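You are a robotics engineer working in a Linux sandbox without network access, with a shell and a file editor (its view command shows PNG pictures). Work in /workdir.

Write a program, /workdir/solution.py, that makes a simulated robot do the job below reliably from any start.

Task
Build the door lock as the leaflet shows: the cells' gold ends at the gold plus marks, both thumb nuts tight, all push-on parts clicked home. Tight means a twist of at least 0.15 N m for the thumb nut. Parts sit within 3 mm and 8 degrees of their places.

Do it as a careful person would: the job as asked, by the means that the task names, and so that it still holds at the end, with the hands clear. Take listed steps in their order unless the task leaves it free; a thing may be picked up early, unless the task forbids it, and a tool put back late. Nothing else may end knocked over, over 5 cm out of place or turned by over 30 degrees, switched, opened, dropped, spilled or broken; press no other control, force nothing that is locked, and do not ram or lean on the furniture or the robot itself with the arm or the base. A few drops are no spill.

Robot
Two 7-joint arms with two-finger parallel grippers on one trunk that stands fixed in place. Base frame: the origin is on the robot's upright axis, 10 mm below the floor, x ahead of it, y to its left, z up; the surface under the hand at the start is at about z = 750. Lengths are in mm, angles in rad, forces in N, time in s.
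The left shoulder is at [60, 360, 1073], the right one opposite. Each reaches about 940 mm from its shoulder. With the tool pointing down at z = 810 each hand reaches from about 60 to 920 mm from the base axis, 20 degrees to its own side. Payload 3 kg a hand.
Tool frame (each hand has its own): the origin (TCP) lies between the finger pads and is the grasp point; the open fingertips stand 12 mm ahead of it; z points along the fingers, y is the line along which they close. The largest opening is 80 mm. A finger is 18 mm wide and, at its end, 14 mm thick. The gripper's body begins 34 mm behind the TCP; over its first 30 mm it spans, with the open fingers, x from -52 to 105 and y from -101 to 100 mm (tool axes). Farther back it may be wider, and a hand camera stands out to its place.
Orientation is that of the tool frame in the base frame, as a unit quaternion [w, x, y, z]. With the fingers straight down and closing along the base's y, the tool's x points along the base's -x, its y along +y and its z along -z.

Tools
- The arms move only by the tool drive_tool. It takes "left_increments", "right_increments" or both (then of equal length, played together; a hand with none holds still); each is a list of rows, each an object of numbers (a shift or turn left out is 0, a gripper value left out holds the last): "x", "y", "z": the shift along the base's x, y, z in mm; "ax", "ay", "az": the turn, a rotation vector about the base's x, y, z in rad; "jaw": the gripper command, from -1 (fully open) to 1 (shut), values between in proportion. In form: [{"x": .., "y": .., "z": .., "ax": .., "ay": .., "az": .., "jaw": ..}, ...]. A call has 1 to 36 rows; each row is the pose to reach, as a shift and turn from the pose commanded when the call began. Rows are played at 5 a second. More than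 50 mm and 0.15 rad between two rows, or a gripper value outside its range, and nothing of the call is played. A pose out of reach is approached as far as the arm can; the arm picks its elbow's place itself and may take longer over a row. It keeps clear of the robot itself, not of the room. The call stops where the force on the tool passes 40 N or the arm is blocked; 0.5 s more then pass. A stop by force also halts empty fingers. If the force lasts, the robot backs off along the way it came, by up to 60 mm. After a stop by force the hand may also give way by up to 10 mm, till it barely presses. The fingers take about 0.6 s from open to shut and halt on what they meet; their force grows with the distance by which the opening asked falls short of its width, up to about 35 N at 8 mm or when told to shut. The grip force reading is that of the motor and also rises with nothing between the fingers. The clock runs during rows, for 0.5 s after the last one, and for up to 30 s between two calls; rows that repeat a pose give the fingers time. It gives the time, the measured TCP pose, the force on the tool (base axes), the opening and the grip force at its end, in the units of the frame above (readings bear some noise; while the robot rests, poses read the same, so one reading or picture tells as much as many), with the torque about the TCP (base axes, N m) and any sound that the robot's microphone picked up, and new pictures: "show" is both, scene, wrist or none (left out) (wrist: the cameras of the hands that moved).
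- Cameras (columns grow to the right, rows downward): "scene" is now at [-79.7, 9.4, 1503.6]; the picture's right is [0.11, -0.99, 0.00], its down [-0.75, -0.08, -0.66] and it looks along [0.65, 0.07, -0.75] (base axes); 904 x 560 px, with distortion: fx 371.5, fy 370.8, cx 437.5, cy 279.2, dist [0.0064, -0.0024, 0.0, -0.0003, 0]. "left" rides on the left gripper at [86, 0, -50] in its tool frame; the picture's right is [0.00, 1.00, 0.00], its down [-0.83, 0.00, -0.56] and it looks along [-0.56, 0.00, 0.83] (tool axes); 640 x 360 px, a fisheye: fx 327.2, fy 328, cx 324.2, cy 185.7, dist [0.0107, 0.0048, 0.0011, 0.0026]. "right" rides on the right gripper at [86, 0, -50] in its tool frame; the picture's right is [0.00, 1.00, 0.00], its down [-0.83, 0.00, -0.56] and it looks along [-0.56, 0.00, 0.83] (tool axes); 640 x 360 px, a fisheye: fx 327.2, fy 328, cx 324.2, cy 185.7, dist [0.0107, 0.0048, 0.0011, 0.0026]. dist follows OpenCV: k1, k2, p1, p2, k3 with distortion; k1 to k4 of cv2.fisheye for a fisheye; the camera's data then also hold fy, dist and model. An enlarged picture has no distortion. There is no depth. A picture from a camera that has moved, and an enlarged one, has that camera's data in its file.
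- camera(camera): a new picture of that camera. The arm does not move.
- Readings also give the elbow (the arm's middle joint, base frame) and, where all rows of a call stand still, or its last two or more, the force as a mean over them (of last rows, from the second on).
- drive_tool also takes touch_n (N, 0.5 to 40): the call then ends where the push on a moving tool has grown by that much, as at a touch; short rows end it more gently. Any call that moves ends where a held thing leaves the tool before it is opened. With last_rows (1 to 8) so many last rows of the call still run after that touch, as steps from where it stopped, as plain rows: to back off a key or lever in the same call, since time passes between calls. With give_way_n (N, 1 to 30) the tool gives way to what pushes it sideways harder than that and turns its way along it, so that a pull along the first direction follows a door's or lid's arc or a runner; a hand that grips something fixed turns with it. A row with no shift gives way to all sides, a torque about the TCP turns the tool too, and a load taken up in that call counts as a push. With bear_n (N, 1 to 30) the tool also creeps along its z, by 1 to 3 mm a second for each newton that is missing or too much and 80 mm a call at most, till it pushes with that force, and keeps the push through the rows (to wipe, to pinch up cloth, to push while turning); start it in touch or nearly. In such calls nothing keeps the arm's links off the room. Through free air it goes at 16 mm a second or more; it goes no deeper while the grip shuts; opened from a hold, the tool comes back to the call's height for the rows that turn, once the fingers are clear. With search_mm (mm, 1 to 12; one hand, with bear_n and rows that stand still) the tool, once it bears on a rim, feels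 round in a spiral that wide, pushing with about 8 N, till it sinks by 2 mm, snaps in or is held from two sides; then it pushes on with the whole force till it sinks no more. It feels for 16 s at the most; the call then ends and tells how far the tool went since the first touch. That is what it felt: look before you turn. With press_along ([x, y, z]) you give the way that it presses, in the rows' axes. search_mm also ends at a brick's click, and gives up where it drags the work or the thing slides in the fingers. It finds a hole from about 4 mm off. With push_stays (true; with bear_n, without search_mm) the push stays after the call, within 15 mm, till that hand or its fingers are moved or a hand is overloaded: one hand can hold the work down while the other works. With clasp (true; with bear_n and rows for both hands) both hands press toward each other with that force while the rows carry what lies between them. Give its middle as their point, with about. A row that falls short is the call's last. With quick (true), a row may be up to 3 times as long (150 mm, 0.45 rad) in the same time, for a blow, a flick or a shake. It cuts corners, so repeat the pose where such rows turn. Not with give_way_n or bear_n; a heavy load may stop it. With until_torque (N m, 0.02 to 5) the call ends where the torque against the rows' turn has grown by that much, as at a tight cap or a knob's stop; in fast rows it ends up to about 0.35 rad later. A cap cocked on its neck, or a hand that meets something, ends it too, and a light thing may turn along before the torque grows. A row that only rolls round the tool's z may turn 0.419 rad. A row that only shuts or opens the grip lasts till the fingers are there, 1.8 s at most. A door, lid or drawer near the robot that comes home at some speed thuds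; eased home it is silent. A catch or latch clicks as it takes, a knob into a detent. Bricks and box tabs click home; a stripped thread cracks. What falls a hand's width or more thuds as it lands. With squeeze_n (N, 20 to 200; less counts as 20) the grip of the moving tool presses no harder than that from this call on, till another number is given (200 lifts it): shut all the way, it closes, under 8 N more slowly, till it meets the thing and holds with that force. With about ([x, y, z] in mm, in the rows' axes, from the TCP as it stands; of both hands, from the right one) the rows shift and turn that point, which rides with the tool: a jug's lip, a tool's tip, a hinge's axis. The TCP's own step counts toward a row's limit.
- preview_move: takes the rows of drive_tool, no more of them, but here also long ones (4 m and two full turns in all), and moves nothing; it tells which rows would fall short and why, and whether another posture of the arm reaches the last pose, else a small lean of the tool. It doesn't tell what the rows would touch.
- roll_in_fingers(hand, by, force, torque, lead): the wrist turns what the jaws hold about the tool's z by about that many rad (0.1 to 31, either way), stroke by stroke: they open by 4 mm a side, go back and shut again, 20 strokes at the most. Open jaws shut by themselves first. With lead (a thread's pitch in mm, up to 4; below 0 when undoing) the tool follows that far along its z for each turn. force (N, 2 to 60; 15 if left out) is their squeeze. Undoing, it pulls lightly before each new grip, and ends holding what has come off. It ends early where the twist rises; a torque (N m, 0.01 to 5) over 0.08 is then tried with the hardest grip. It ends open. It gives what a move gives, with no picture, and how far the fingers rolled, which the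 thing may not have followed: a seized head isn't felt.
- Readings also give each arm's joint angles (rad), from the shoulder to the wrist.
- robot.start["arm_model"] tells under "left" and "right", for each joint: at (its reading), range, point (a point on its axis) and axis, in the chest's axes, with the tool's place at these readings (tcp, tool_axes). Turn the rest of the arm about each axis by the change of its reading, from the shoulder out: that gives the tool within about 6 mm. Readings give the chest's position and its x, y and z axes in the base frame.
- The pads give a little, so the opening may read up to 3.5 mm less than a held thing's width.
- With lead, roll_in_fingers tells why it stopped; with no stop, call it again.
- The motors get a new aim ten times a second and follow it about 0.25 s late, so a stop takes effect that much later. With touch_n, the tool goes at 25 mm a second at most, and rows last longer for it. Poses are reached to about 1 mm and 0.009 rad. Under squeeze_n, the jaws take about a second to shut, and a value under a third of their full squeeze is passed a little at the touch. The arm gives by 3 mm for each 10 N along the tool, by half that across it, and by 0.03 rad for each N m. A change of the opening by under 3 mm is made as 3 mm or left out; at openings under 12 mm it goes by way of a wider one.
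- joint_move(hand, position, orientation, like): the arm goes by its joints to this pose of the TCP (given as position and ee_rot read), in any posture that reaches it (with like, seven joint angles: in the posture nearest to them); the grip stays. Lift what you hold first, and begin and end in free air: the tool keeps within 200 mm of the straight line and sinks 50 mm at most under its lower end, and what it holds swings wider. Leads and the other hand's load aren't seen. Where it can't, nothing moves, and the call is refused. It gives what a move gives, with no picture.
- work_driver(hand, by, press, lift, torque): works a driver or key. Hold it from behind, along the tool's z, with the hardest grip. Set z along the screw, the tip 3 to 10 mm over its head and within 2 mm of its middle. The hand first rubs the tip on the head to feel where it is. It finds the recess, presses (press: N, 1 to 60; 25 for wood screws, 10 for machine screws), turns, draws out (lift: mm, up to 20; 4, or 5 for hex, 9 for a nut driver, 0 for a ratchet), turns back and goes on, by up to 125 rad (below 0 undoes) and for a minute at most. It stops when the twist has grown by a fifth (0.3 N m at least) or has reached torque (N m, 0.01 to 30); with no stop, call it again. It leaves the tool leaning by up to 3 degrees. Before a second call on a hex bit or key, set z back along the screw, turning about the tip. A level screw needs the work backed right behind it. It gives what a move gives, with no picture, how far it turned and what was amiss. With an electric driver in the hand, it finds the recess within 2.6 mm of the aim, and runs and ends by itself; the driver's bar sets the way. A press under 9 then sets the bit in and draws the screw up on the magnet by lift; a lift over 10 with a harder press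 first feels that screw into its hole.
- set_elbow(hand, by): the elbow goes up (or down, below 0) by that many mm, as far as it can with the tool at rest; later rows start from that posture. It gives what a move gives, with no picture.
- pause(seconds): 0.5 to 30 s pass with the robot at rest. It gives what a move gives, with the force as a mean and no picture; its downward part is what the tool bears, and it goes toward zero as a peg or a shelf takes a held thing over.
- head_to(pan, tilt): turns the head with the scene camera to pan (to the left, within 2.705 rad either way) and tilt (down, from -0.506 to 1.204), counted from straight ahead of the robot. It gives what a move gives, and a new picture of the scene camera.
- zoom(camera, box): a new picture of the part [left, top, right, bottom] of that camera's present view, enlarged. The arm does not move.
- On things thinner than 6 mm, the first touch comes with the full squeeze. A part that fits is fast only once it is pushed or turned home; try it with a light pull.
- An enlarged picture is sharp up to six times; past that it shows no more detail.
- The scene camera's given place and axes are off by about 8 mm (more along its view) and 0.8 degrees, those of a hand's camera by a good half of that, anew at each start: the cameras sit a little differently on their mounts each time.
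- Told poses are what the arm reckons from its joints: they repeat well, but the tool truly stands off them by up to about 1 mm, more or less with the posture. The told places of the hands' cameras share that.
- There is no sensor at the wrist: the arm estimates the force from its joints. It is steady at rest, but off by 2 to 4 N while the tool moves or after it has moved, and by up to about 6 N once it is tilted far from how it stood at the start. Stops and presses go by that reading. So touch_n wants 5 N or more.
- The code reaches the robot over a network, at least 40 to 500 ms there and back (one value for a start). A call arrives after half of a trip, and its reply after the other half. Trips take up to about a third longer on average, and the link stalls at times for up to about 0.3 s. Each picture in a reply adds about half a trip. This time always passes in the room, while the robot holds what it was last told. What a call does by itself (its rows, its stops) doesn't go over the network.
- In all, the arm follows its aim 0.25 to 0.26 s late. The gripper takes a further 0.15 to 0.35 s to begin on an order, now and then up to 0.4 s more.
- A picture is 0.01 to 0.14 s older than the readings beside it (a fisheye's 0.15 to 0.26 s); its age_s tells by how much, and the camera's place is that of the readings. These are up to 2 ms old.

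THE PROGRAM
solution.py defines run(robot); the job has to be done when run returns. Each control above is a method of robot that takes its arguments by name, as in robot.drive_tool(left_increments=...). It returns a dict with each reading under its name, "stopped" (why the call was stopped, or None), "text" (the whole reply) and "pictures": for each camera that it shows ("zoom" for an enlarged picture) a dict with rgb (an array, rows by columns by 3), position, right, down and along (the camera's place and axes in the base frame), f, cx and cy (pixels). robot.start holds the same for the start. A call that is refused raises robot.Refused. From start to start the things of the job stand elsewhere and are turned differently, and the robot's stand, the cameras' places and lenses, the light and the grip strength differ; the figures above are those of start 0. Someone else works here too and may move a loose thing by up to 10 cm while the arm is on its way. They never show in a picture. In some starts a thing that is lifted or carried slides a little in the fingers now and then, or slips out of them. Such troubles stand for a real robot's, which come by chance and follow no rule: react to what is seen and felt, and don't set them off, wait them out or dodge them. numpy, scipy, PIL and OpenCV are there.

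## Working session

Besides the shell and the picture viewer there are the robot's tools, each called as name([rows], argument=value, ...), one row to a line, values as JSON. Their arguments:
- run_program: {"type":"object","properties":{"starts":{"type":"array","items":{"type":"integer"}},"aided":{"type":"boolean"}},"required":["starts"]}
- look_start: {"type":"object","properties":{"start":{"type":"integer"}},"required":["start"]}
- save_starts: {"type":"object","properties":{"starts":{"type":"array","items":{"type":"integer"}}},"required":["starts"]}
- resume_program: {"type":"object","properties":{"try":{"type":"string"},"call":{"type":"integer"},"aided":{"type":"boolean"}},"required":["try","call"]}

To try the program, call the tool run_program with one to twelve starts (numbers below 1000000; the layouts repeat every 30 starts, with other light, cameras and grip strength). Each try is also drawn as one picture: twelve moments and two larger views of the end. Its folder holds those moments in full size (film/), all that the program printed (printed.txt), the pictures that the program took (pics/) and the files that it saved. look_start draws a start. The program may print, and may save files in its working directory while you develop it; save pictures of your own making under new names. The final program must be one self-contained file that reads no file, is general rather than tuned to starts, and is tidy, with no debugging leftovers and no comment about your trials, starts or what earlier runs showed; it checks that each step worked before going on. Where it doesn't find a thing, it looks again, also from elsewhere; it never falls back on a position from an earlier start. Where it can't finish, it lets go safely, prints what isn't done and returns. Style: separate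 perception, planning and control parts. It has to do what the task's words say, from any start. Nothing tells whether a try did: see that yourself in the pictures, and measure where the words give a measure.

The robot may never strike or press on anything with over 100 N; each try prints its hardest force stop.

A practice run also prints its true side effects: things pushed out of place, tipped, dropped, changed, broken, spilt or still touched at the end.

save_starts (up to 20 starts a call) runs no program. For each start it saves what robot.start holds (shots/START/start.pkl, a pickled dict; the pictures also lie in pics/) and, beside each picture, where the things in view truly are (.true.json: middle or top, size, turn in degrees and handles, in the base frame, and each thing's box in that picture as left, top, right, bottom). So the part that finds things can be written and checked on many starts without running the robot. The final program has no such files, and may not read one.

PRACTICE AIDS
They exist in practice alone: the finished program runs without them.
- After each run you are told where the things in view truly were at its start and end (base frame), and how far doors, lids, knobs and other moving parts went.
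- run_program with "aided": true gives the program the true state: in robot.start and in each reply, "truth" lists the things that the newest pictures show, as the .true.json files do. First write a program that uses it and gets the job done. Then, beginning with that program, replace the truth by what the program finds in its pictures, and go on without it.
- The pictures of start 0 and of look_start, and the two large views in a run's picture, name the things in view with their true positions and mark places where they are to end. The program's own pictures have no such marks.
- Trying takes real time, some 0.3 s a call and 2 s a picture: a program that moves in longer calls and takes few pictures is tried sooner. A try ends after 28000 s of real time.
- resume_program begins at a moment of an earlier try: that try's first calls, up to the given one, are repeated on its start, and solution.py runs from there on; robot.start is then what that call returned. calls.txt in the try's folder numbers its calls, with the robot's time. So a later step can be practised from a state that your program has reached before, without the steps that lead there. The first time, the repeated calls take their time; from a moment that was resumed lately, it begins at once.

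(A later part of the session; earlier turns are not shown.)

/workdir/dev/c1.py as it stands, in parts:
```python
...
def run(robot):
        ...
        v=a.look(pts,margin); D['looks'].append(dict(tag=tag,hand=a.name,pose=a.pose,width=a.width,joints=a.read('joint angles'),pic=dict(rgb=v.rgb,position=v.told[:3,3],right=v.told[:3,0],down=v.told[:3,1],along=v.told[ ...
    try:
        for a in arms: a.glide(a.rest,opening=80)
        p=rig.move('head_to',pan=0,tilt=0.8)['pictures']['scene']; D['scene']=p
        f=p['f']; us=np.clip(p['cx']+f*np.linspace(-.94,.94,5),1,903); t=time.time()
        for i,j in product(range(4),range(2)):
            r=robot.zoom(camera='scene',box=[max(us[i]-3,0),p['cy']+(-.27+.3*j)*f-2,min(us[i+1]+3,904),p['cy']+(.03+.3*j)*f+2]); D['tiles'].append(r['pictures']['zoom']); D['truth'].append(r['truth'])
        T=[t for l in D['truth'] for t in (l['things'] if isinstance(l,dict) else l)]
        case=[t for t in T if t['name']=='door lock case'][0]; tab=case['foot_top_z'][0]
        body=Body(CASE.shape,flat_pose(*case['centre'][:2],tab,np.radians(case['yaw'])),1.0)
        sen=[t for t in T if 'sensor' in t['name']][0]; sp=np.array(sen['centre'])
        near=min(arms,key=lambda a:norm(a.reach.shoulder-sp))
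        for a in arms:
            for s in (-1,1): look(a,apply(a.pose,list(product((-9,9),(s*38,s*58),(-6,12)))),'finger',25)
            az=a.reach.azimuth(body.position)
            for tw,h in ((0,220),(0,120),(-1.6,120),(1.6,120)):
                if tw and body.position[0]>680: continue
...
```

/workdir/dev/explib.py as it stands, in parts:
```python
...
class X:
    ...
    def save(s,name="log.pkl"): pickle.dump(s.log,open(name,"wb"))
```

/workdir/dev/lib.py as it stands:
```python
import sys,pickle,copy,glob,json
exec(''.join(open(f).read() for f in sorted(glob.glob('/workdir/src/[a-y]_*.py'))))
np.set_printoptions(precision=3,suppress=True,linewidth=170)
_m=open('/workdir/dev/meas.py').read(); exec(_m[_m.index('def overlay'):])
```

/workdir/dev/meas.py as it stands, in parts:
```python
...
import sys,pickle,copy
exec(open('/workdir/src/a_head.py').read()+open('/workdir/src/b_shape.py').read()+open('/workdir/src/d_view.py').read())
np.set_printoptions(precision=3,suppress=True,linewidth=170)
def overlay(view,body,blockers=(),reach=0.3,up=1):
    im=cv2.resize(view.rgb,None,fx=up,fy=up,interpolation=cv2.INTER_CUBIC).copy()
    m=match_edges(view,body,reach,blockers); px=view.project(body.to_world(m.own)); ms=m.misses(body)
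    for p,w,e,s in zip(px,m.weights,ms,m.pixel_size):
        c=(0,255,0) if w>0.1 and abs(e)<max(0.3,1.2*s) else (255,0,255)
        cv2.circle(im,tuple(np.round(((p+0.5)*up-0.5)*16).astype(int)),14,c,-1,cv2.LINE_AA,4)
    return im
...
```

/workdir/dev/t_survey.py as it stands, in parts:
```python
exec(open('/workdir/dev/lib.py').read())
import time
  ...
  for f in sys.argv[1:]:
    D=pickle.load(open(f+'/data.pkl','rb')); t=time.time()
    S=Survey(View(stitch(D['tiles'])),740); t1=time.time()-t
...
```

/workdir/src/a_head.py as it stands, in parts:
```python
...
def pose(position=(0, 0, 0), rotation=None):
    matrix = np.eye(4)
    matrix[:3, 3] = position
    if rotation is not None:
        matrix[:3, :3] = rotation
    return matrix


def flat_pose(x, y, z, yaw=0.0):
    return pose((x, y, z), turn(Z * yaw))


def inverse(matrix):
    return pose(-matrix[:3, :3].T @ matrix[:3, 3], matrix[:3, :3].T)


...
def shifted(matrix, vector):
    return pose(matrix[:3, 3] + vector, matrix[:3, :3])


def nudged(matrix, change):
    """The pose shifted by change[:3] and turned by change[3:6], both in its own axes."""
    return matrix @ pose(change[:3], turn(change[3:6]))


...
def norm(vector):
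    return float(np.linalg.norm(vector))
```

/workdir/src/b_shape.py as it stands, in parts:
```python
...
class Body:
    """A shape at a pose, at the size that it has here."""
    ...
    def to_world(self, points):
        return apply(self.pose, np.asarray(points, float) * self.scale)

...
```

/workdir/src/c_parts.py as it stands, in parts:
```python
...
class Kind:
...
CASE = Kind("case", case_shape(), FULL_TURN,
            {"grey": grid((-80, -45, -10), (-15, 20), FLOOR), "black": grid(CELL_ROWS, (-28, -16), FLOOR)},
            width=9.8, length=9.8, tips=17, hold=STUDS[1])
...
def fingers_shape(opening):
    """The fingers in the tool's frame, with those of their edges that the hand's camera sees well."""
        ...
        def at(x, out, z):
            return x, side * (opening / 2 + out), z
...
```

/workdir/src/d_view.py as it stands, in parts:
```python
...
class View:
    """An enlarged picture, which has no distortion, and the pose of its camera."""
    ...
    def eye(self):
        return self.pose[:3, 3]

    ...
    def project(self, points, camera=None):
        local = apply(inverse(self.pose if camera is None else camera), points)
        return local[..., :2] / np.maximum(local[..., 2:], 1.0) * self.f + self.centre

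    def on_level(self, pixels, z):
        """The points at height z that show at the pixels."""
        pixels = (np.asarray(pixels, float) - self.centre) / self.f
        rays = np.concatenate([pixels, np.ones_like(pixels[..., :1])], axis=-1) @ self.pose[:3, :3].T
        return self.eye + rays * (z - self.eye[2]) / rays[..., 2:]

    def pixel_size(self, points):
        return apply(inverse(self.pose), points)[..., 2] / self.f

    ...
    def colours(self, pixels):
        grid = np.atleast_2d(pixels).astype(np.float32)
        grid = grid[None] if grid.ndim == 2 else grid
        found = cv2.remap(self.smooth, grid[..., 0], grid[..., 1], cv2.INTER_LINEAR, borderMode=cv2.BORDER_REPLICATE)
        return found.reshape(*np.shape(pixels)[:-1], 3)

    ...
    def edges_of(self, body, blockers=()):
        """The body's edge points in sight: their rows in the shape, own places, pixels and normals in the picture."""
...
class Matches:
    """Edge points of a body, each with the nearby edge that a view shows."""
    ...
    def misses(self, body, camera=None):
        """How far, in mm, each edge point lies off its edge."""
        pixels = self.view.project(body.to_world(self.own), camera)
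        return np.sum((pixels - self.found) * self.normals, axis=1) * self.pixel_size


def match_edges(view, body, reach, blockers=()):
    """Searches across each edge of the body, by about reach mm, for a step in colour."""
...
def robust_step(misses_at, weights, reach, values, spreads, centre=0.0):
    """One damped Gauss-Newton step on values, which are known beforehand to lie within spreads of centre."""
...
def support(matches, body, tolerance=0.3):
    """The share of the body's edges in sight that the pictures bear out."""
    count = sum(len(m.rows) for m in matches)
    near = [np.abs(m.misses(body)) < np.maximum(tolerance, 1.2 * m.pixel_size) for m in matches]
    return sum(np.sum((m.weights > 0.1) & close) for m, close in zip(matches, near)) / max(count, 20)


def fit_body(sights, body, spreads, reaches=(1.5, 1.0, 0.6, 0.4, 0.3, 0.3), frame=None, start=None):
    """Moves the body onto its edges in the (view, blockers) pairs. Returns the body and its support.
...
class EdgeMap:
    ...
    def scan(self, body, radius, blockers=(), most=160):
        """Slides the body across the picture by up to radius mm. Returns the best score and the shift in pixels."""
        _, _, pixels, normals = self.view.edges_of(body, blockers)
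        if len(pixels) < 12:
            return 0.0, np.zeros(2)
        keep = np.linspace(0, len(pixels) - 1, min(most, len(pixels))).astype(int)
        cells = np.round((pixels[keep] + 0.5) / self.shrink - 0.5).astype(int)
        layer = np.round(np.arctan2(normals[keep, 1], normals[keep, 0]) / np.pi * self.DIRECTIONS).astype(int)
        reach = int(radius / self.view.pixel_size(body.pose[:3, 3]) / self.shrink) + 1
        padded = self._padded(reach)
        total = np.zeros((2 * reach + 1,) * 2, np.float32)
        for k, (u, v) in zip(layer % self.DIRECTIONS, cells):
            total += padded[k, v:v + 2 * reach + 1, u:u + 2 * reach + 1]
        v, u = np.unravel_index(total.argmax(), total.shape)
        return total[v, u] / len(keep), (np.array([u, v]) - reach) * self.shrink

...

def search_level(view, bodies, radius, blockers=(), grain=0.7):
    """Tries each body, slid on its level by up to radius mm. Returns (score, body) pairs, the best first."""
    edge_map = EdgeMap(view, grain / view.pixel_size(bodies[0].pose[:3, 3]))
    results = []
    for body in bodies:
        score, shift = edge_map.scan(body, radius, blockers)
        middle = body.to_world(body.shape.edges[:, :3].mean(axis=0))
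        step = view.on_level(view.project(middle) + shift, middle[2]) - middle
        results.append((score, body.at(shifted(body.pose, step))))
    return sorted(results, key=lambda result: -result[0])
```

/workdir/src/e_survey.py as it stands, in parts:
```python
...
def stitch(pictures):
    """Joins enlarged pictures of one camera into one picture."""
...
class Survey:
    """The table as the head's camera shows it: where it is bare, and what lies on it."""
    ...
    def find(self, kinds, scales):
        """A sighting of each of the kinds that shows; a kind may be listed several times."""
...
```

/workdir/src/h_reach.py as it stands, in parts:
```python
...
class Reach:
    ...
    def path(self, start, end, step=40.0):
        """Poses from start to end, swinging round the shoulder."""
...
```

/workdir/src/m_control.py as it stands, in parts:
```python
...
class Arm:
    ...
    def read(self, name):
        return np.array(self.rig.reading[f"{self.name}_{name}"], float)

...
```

```bash
cd /workdir && python - <<'E'
s=open('/workdir/src/d_view.py').read()
old=s[s.index('    def on_level(self'):s.index('    def pixel_size')]
s=s.replace(old,'''    def on_level(self, pixels, height, up=Z):
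        """The points at that height along up which show at the pixels."""
        pixels = (np.asarray(pixels, float) - self.centre) / self.f
        rays = np.concatenate([pixels, np.ones_like(pixels[..., :1])], axis=-1) @ self.pose[:3, :3].T
        return self.eye + rays * (height - self.eye @ up) / (rays @ up)[..., None]

''')
s=s.replace("def search_level(view, bodies, radius, blockers=(), grain=0.7):","def search_level(view, bodies, radius, blockers=(), grain=0.7, up=Z):").replace("shift, middle[2]) - middle","shift, middle @ up, up) - middle")
s=s.replace("view.pixel_size(bodies[0].pose[:3, 3])","view.pixel_size(bodies[0].middle)").replace("self.view.pixel_size(body.pose[:3, 3])","self.view.pixel_size(body.middle)")
open('/workdir/src/d_view.py','w').write(s)
E
cat > src/f_calib.py <<'E'
def lock_on(view, body, radius, blockers=()):
    """The edge matches of a body whose place in the view is only roughly known, and their support."""
    middle = body.to_world(view.edges_of(body)[1].mean(axis=0))
    toward = view.eye - middle
    guesses = [body.at(shifted(body.pose, toward * share) @ flat_pose(0, 0, 0, yaw))
               for share in np.arange(-0.1, 0.101, 0.02) for yaw in (-0.02, 0, 0.02)]
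    grain = norm(toward) / 200
    ranked = search_level(view, guesses, radius, blockers, grain, view.pose[:3, 2])
    fits = [fit_body([(view, blockers)], guess, (4, 4, 4, 0.02, 0.02, 0.02), np.geomspace(2 * grain, 0.3, 7), pose(middle))
            for _, guess in ranked[:5]]
    best, share = max(fits, key=lambda fit: fit[1])
    return match_edges(view, best, 0.3, blockers), share


MOUNT_SPREADS = (5, 5, 8, 0.008, 0.008, 0.008)
POSTURE_SPREADS = (0.4, 0.4, 0.4, 0.002, 0.002, 0.002)


def fit_mount(finger_views, fingers, case_sights, case):
    """How a hand's camera truly sits, from views of its own fingers and of the case. Returns that and the case."""
    on_fingers = [lock_on(view, fingers, 14) for view in finger_views]
    on_case = [lock_on(view, case, 40, blockers) for view, blockers in case_sights]
    fit_mount.shares = [round(float(s), 2) for _, s in on_fingers + on_case]
    on_fingers = [matches for matches, share in on_fingers if share > 0.5]
    on_case = [matches for matches, share in on_case if share > 0.5]

    def case_at(values):
        return Body(case.shape, nudged(case.pose, values[6:12]), case.scale * (1 + values[12]))

    def misses_at(values):
        postures = values[13:].reshape(-1, 6)
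        body = case_at(values)
        return np.concatenate([m.misses(fingers, nudged(m.view.told, values)) for m in on_fingers] +
                              [m.misses(body, nudged(nudged(m.view.told, values), posture))
                               for m, posture in zip(on_case, postures)])

    spreads = np.r_[MOUNT_SPREADS, 30, 30, 15, 0.001, 0.001, 0.05, 0.03, POSTURE_SPREADS * len(on_case)]
    values = np.zeros(len(spreads))
    weights = np.concatenate([matches.weights for matches in on_fingers + on_case])
    for reach in (100, 30, 3, 1, 0.5, 0.5):
        values = robust_step(misses_at, weights, reach, values, spreads)
    fit_mount.values = values
    fit_mount.res = [np.round(np.median(np.abs(m.misses(fingers, nudged(m.view.told, values)))), 2) for m in on_fingers]
    return values[:6], case_at(values)


E
cat > dev/t_cal.py <<'E'
exec(open('/workdir/dev/lib.py').read())
import time,os
ims=[]
for f in sys.argv[1:]:
    D=pickle.load(open(f+'/data.pkl','rb')); T=D['truth'][0][0]
    if not os.path.exists(f+'/case.pkl'):
        b=Survey(View(stitch(D['tiles'])),740).find([CASE],(0.94,1,1.06))[0].body; pickle.dump((b.pose,b.scale),open(f+'/case.pkl','wb'))
    case=Body(CASE.shape,*pickle.load(open(f+'/case.pkl','rb')))
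    print(f,T['centre'],T['foot_top_z'],T['yaw'],round(T['size'][0]/210,3)); out={}
    for h in ('left','right'):
        L=[l for l in D['looks'] if l['hand']==h]; t=time.time()
        fv=[View(l['pic']) for l in L if l['tag']=='finger']; fb=Body(fingers_shape(L[0]['width']),L[0]['pose'])
        cs=[(View(l['pic']),[Body(fingers_shape(80),l['pose'])]) for l in L if l['tag']=='case']
        if not cs: continue
        e,c=fit_mount(fv,fb,cs,case); out[h]=(e,c.pose,c.scale)
        print('  ',h,e[:3].round(1),(e[3:]*1e3).round(),'d',(c.position-[*T['centre'][:2],T['foot_top_z'][0]]).round(1),round(c.scale,4),fit_mount.shares,np.array(fit_mount.res),'post',np.abs(fit_mount.values[13:].reshape(-1,6)).max(0)*[1,1,1,1e3,1e3,1e3],round(time.time()-t))
        ims+=[overlay(View(l['pic'],e),fb) for l in L if l['tag']=='finger']
    pickle.dump(out,open(f+'/cal.pkl','wb'))
save(ims[:12],4,size=480)
E
OMP_NUM_THREADS=1 python dev/t_cal.py runs/023_start?
```

```text
runs/023_start0 [573.0, 105.0, 768.0] [749.0, 787.0] -66.0 0.938
   left [-0.5 -1.3 -0.4] [0. 1. 0.] d [-0.1  0.4  0.1] 0.9392 [1.0, 1.0, 0.81, 0.76, 0.81, 0.86] [0.05 0.03] post [0.197 0.355 0.31  2.191 1.328 2.382] 3
   right [ 0.5 -2.1 -9.4] [ 1.  3. -1.] d [ 0.6 -0.1  2.1] 0.9355 [1.0, 1.0, 0.79, 0.85, 0.87, 0.83] [0.02 0.04] post [0.265 0.424 0.348 1.291 1.139 0.947] 3
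runs/023_start1 [714.0, -107.0, 755.0] [736.0, 774.0] -4.0 0.962
   left [-3.2  0.7  8.2] [-5.  0.  0.] d [-1.  -0.6  0.7] 0.9584 [1.0, 1.0, 0.78, 0.82] [0.04 0.02] post [0.002 0.239 0.021 0.958 1.284 0.042] 2
   right [1.3 1.4 0.1] [ 6.  4. -1.] d [-0.4 -0.5  0.1] 0.9609 [1.0, 1.0, 0.77, 0.83] [0.05 0.06] post [0.172 0.194 0.013 0.272 0.757 0.332] 2
runs/023_start2 [731.0, 100.0, 762.0] [742.0, 783.0] -84.0 1.019
   left [ 3.7  1.2 -7.7] [-1. -1. 10.] d [-8.2  2.4 13.6] 0.9721 [1.0, 1.0, 0.78, 0.56] [0.03 0.03] post [0.765 0.543 0.11  0.353 5.969 1.859] 2
   right [-0.4 -0.2  3.7] [-3.  2.  4.] d [0.6 0.8 0.3] 1.0196 [1.0, 1.0, 0.76, 0.81] [0.02 0.05] post [0.168 0.138 0.039 1.025 0.323 0.461] 2
runs/023_start3 [639.0, 54.0, 761.0] [741.0, 781.0] -170.0 1.024
   left [ 0.1  2.8 -5.6] [-2. -7. -1.] d [-0.1  1.4  1.2] 1.015 [1.0, 1.0, 0.8, 0.78, 0.84, 0.63] [0.06 0.06] post [0.704 0.794 2.261 2.595 5.172 3.69 ] 3
   right [-3.6  0.2  0.4] [2. 0. 3.] d [-0.7 -0.6  0.8] 1.0204 [0.98, 1.0, 0.77, 0.71, 0.83, 0.86] [0.03 0.05] post [0.136 0.221 0.372 1.7   3.984 1.224] 3
runs/023_start4 [603.0, -144.0, 751.0] [730.0, 772.0] -11.0 1.033
   left [ 0.9  6.4 -3.6] [ 1. -2. -3.] d [-1.1 -0.6  0.9] 1.0334 [1.0, 1.0, 0.81, 0.85, 0.73, 0.82] [0.06 0.04] post [1.168 0.457 1.276 3.974 8.708 5.197] 3
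   right [ 4.2 -1.3 -0.3] [ 0.  2. -4.] d [-0.5 -0.4  1.5] 1.0286 [1.0, 1.0, 0.71, 0.8, 0.77, 0.72] [0.04 0.04] post [0.151 0.245 0.344 2.709 5.016 2.958] 3
runs/023_start5 [755.0, -8.0, 770.0] [750.0, 791.0] -1.0 1.038
   left [ 4.  -0.6  4. ] [-2.  1.  4.] d [ 0.9 -0.7  0.7] 1.039 [1.0, 1.0, 0.71, 0.74] [0.05 0.04] post [0.045 0.474 0.029 0.373 0.373 0.209] 2
   right [ 0.  -2.2 10.8] [-11.  -9.  -3.] d [ 0.4 -0.2 -0.9] 1.0421 [1.0, 1.0, 0.71, 0.77] [0.04 0.06] post [0.423 0.153 0.019 0.526 1.255 0.976] 2
runs/023_start6 [781.0, 172.0, 756.0] [735.0, 777.0] 163.0 1.052
   left [4.7 3.3 4.5] [-7.  6. -2.] d [0.9 0.2 1.3] 1.0534 [1.0, 1.0, 0.69, 0.71] [0.05 0.03] post [0.027 0.198 0.011 0.237 0.436 0.321] 1
   right [-0.8  1.9 -4.2] [-2. -2. -7.] d [0.5 0.5 1.3] 1.0543 [1.0, 1.0, 0.72, 0.74] [0.03 0.05] post [0.031 0.094 0.04  0.679 0.66  1.042] 2
runs/023_start7 [735.0, 182.0, 756.0] [735.0, 777.0] 6.0 1.052
   left [ 0.7 -1.7  5.9] [-12.   3.   1.] d [1.1 0.6 0.3] 1.0564 [1.0, 1.0, 0.82, 0.81] [0.08 0.03] post [0.418 0.644 0.026 0.751 0.603 1.215] 2
   right [ 0.2 -3.8  2. ] [-3. -4. -1.] d [-4.1 -4.3  8.8] 1.0213 [1.0, 1.0, 0.74, 0.52] [0.05 0.06] post [0.055 0.902 0.53  5.286 1.266 0.761] 2
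runs/023_start8 [688.0, 147.0, 754.0] [733.0, 776.0] -4.0 1.076
   left [-0.9  1.9 -1.9] [-4.  2. -5.] d [ 1.1 -0.3 -0.4] 1.0772 [1.0, 1.0, 0.78, 0.77] [0.04 0.02] post [0.003 0.514 0.102 0.237 0.619 0.287] 2
   right [ 0.1 -5.1 -0.1] [ 2. -0. -4.] d [ 4.3  4.1 -8. ] 1.1083 [1.0, 1.0, 0.76, 0.64] [0.02 0.07] post [0.567 0.069 0.168 2.697 1.785 1.591] 2
runs/023_start9 [443.0, -41.0, 764.0] [744.0, 784.0] -141.0 1.0
   left [-1.5  0.5  7.6] [-1.  1. -2.] d [-0.4  0.3  1.6] 0.9947 [1.0, 1.0, 0.72, 0.71, 0.8, 0.72] [0.04 0.02] post [0.337 0.353 0.272 1.219 2.139 0.702] 3
   right [-1.   2.  -9.7] [1. 4. 2.] d [-0.3  0.3  1.4] 0.9941 [1.0, 1.0, 0.84, 0.79, 0.83, 0.87] [0.02 0.05] post [0.224 0.252 0.106 1.351 1.27  1.951] 3
```

View /tmp/a.png

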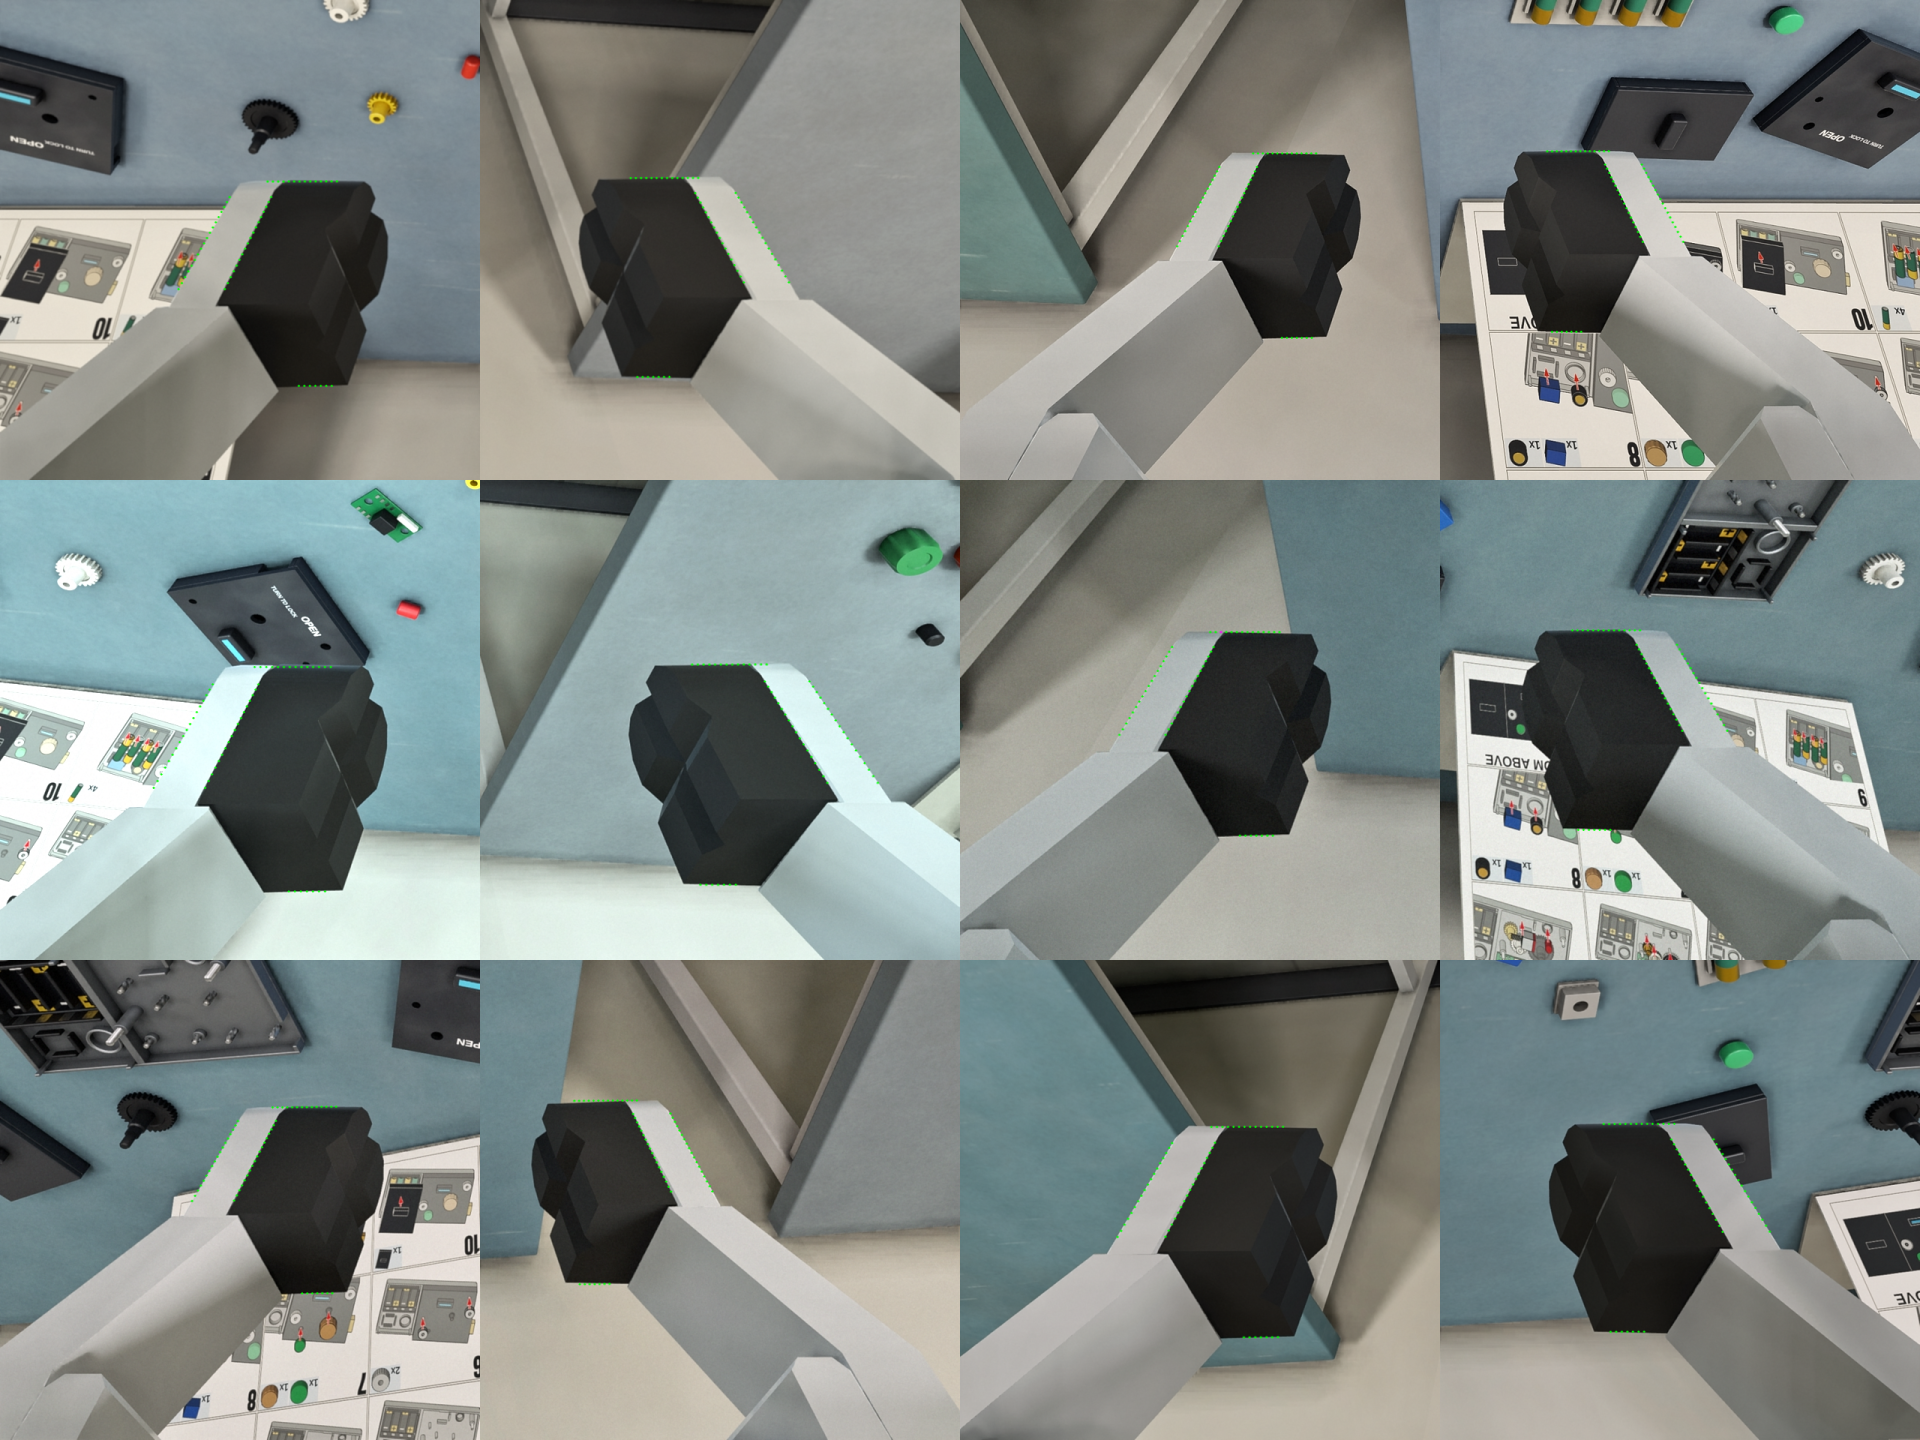

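```bash
cd /workdir
cat > dev/t_fit.py <<'E'
exec(open('/workdir/dev/lib.py').read())
import time,os
rng=np.random.default_rng(0)
SP=(4,4,4,.02,.02,.02)
if not os.path.exists('/tmp/fitset.pkl'):
    S=[]
    for s in range(10):
        f=f'/workdir/runs/023_start{s}'; D=pickle.load(open(f+'/data.pkl','rb')); C=pickle.load(open(f+'/cal.pkl','rb')); T=D['truth'][0][0]
        for l in D['looks']:
            if l['tag']!='case': continue
            e,P,sc=C[l['hand']]; v=View(l['pic'],e); b=Body(CASE.shape,P,sc); k=[Body(fingers_shape(80),l['pose'])]
            best=fit_body([(v,k)],b,SP,(1,.6,.4,.3))
            for i in range(12):
                c=fit_body([(v,k)],best[0].at(nudged(best[0].pose,rng.normal(size=6)*(1.2,1.2,1.5,.008,.008,.008))),SP)
                if c[1]>best[1]: best=c
            S.append((l['pic'],e,l['pose'],best[0].pose,sc,best[1]))
    pickle.dump(S,open('/tmp/fitset.pkl','wb'))
S=pickle.load(open('/tmp/fitset.pkl','rb'))
def test(name,fn,n=3,sig=(2,2,2.5,.008,.008,.012)):
    rng=np.random.default_rng(1); E=[]; t=time.time()
    for pic,e,tp,P,sc,sup in S:
        v=View(pic,e); k=[Body(fingers_shape(80),tp)]; b=Body(CASE.shape,P,sc)
        for i in range(n):
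            c,s=fn([(v,k)],b.at(nudged(P,rng.normal(size=6)*sig)))
            E.append((np.abs((v.project(c.corners)-v.project(b.corners))*v.pixel_size(b.corners)[:,None])[::2].max(),s-sup))
    E=np.array(E); print(name,'ok',np.mean(E[:,0]<0.6).round(2),np.mean(E[:,0]<1.2).round(2),'med',np.median(E[:,0]).round(2),'dsup',E[:,1].mean().round(3),'t',round((time.time()-t)/len(E),2))
if __name__=='__main__':
    print(np.round([s[-1] for s in S],2))
    test('hard',lambda s,b:fit_body(s,b,SP,np.geomspace(3,.3,8)))
    ims=[overlay(View(p,e),Body(CASE.shape,P,sc),[Body(fingers_shape(80),tp)],up=1.5) for p,e,tp,P,sc,su in sorted(S,key=lambda s:s[-1])[:8:2]]
    save(ims,2)
E
OMP_NUM_THREADS=1 python dev/t_fit.py
```

```text
[0.81 0.76 0.81 0.86 0.81 0.85 0.87 0.83 0.79 0.82 0.77 0.83 0.79 0.64 0.8  0.85 0.81 0.78 0.84 0.83 0.77 0.83 0.82 0.87 0.82 0.84 0.86 0.82 0.72 0.8  0.77 0.72 0.71
 0.74 0.72 0.77 0.7  0.72 0.73 0.74 0.82 0.81 0.74 0.73 0.79 0.77 0.77 0.77 0.73 0.74 0.81 0.72 0.84 0.8  0.79 0.87]
hard ok 0.4 0.46 med 1.77 dsup -0.134 t 0.09
```

View /tmp/a.png

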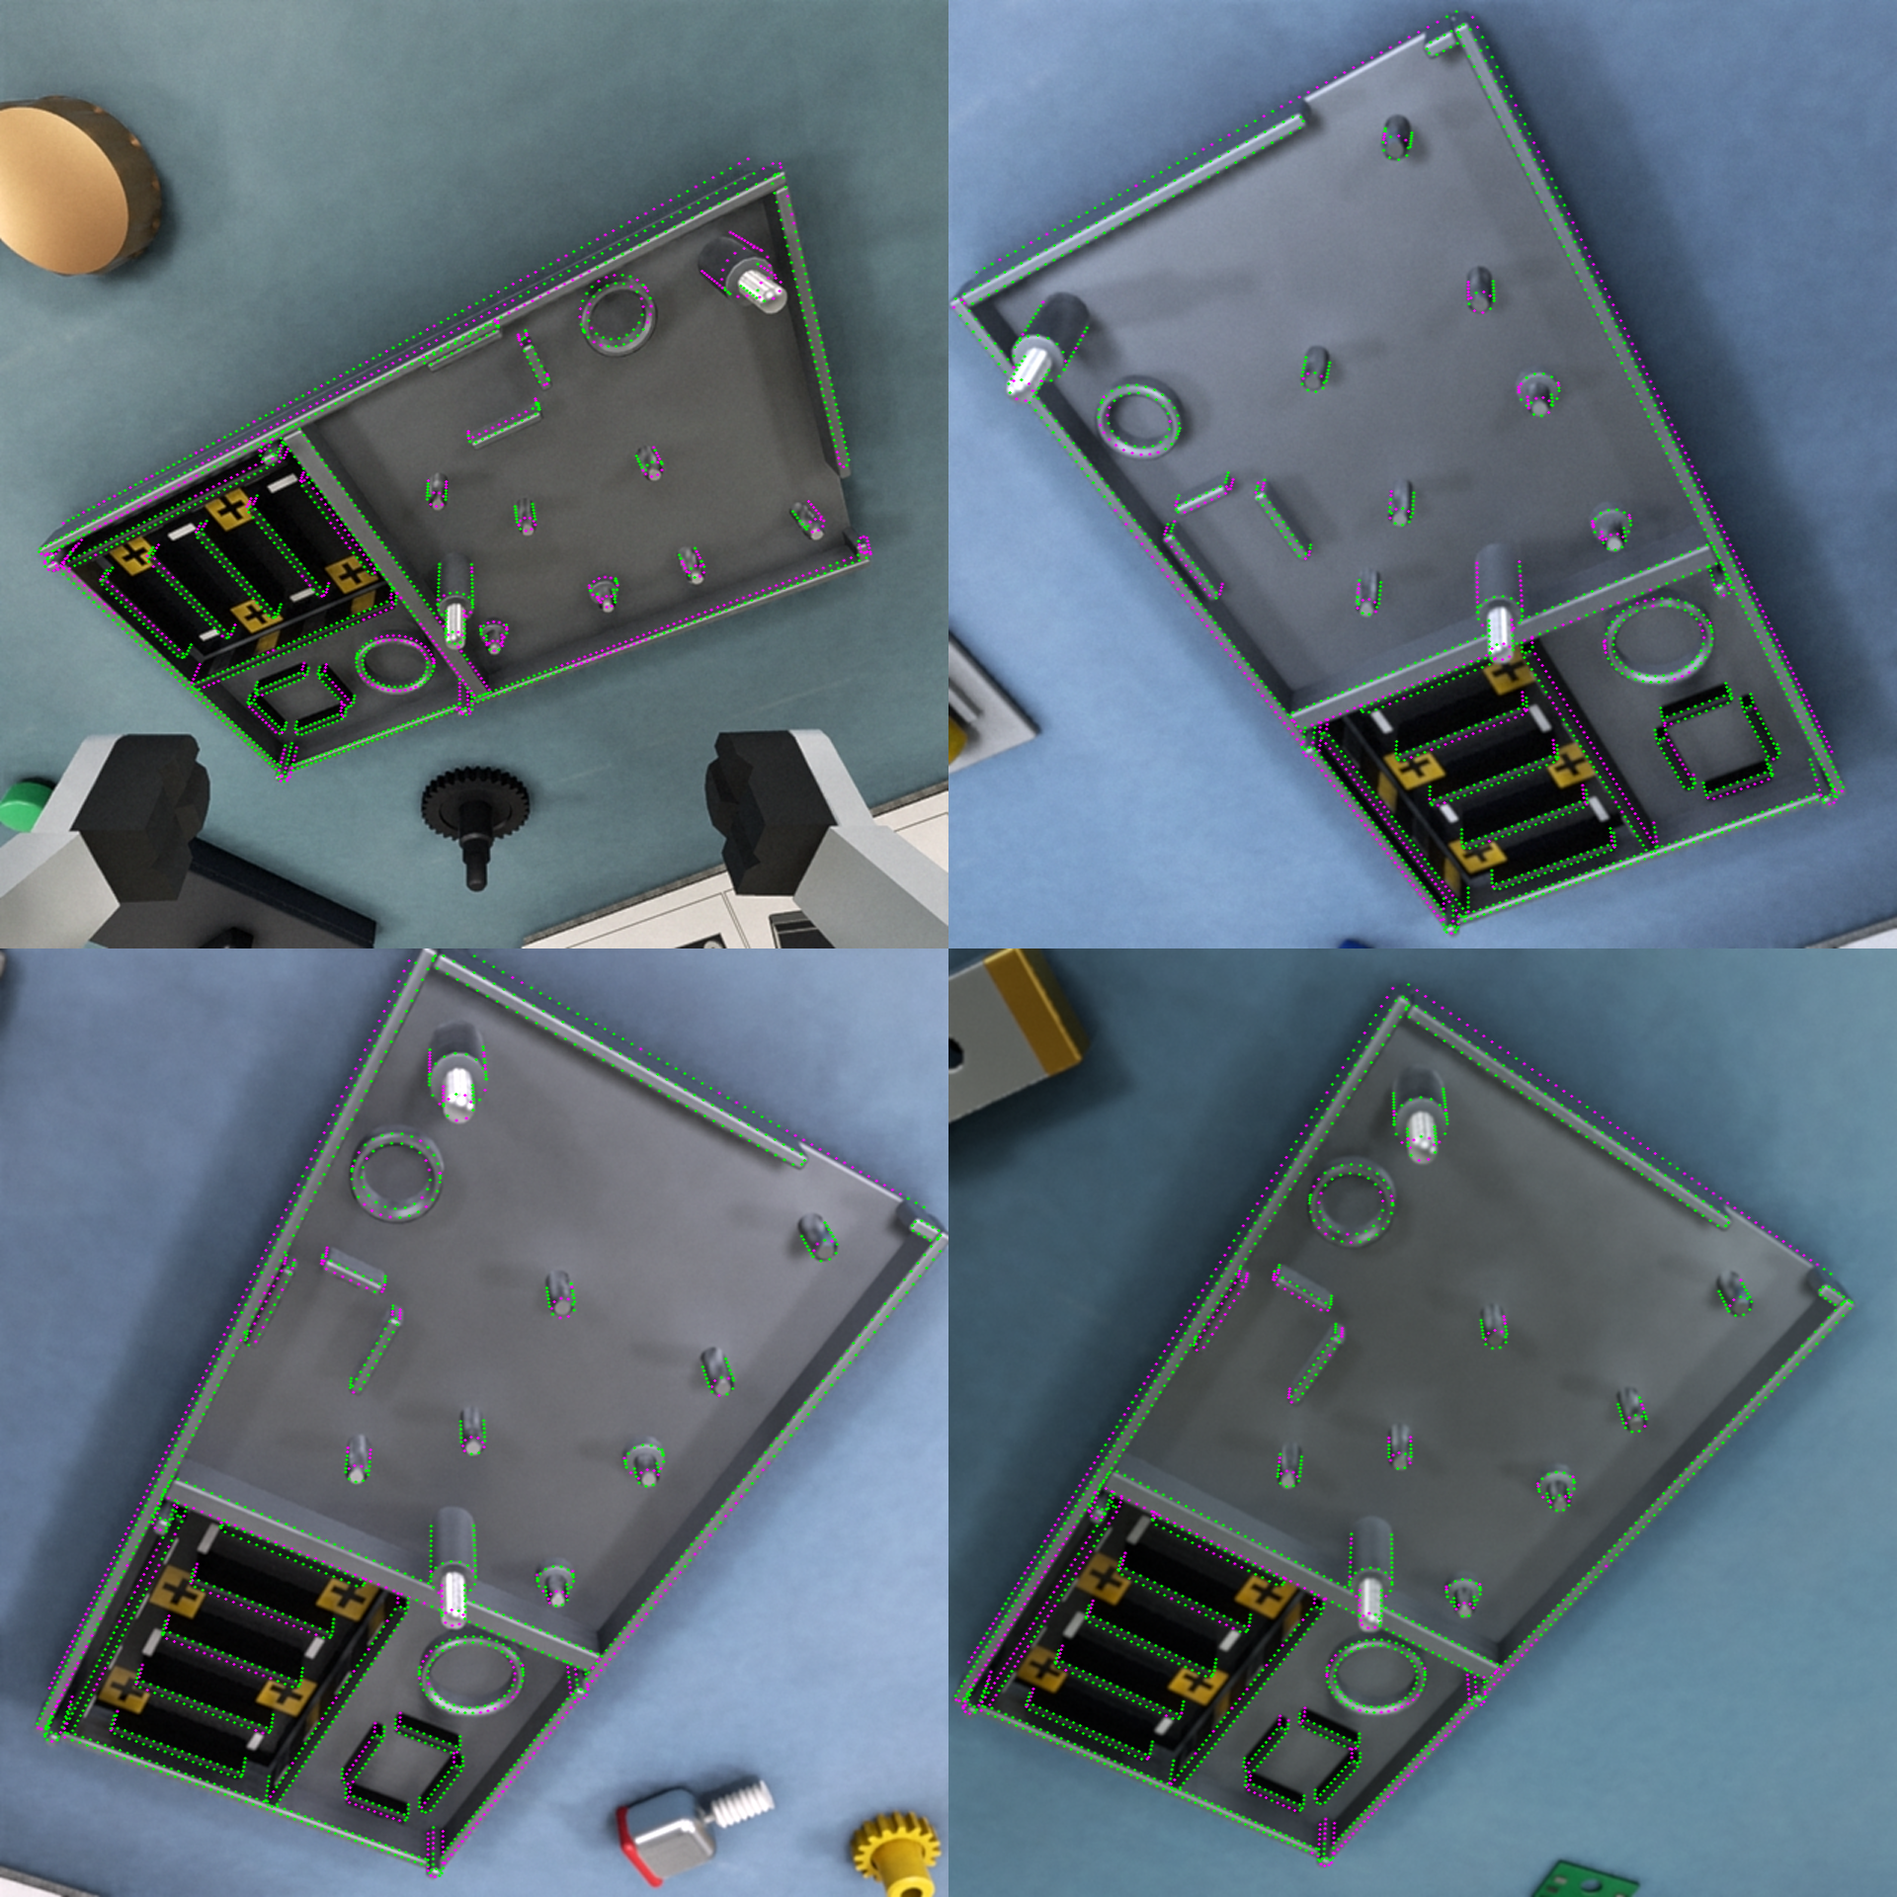

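```bash
cd /workdir && cat > /tmp/t2.py <<'E'
__name__='x'
exec(open('/workdir/dev/t_fit.py').read())
def profiles(view,body,span,blockers,pitch):
    rows,own,pixels,normals=view.edges_of(body,blockers)
    ps=view.pixel_size(body.to_world(own))
    steps=np.arange(-span,span+1)*pitch
    track=pixels[:,None]+(steps[None,:]/ps[:,None])[...,None]*normals[:,None]
    n=normals[:,None]; a=(normals[:,::-1]*(1,-1))[:,None]
    across=np.linalg.norm(view.colours(track+n)-view.colours(track-n),axis=2)/2
    along=np.linalg.norm(view.colours(track+a)-view.colours(track-a),axis=2)/2
    whole=across**2+along**2+1e-6
    level=2.0+0.5*cv2.GaussianBlur(np.sqrt(whole),(0,1),3,sigmaY=0.01)
    st=(across**2/whole)**3*whole/(whole+level**2)
    return Matches(view,rows,own,normals,pixels,np.ones(len(rows)),ps),st
def hop(sights,body,spreads,N=60,pitch=0.25,span=40,blurs=(1.5,1.5,1,1,0.6,0.6,0.4,0.4),most=500):
    spreads=np.array(spreads,float); frame=pose(body.position); inf=inverse(frame)@body.pose
    mv=lambda c:body.at(nudged(frame,c)@inf)
    M,P=zip(*[profiles(v,body,span,k,pitch) for v,k in sights]); P=np.vstack(P)
    J=np.array([np.concatenate([m.misses(mv(1e-3*d*spreads)) for m in M])/1e-3 for d in np.eye(6)]).T
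    keep=np.linspace(0,len(P)-1,min(most,len(P))).astype(int); P,J=P[keep],J[keep]
    x=np.random.default_rng(0).normal(size=(N,6)); x[0]=0; each=np.arange(len(P))
    H=J.T@J
    for blur in blurs:
        k=np.arange(-span,span+1)*pitch; K=np.exp(-0.5*((k[:,None]-k[None])/blur)**2)
        mass=P@K/K[span].sum(); pull=(P@(K*(k[:,None]-k[None])))/K[span].sum()/(mass+0.05)
        idx=np.clip(np.round(x@J.T/pitch).astype(int)+span,0,2*span)
        w=1/blur**2*0.1
        x=x+np.linalg.solve(H*w*0.6+np.eye(6),(pull[each,idx]@J*w-x).T).T
    idx=np.clip(np.round(x@J.T/pitch).astype(int)+span,0,2*span)
    sc=mass[each,idx].mean(axis=1)
    return mv(x[sc.argmax()]*spreads)
for N in (1,10,40,150):
    test(f'hop{N}',lambda s,b:fit_body(s,hop(s,b,(2,2,2.5,.008,.008,.012),N),SP,(.6,.4,.3,.3)),n=2)
test(f'hop fine',lambda s,b:fit_body(s,hop(s,b,(2,2,2.5,.008,.008,.012),150,blurs=(1,1,1,.6,.6,.6,.4,.4,.3,.3)),SP,(.6,.4,.3,.3)),n=2)
test(f'hop wide',lambda s,b:fit_body(s,hop(s,b,(2,2,2.5,.008,.008,.012),150,blurs=(2.5,2.5,1.5,1.5,1,1,.6,.6,.6,.4,.4,.3,.3)),SP,(.6,.4,.3,.3)),n=2)
E
OMP_NUM_THREADS=1 python /tmp/t2.py
```

```text
hop1 ok 0.61 0.71 med 0.24 dsup -0.081 t 0.07
hop10 ok 0.78 0.87 med 0.08 dsup -0.036 t 0.07
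hop40 ok 0.83 0.94 med 0.05 dsup -0.012 t 0.07
hop150 ok 0.88 0.96 med 0.04 dsup -0.006 t 0.07
hop fine ok 0.88 0.95 med 0.04 dsup -0.009 t 0.08
hop wide ok 0.89 0.97 med 0.05 dsup -0.004 t 0.07
```

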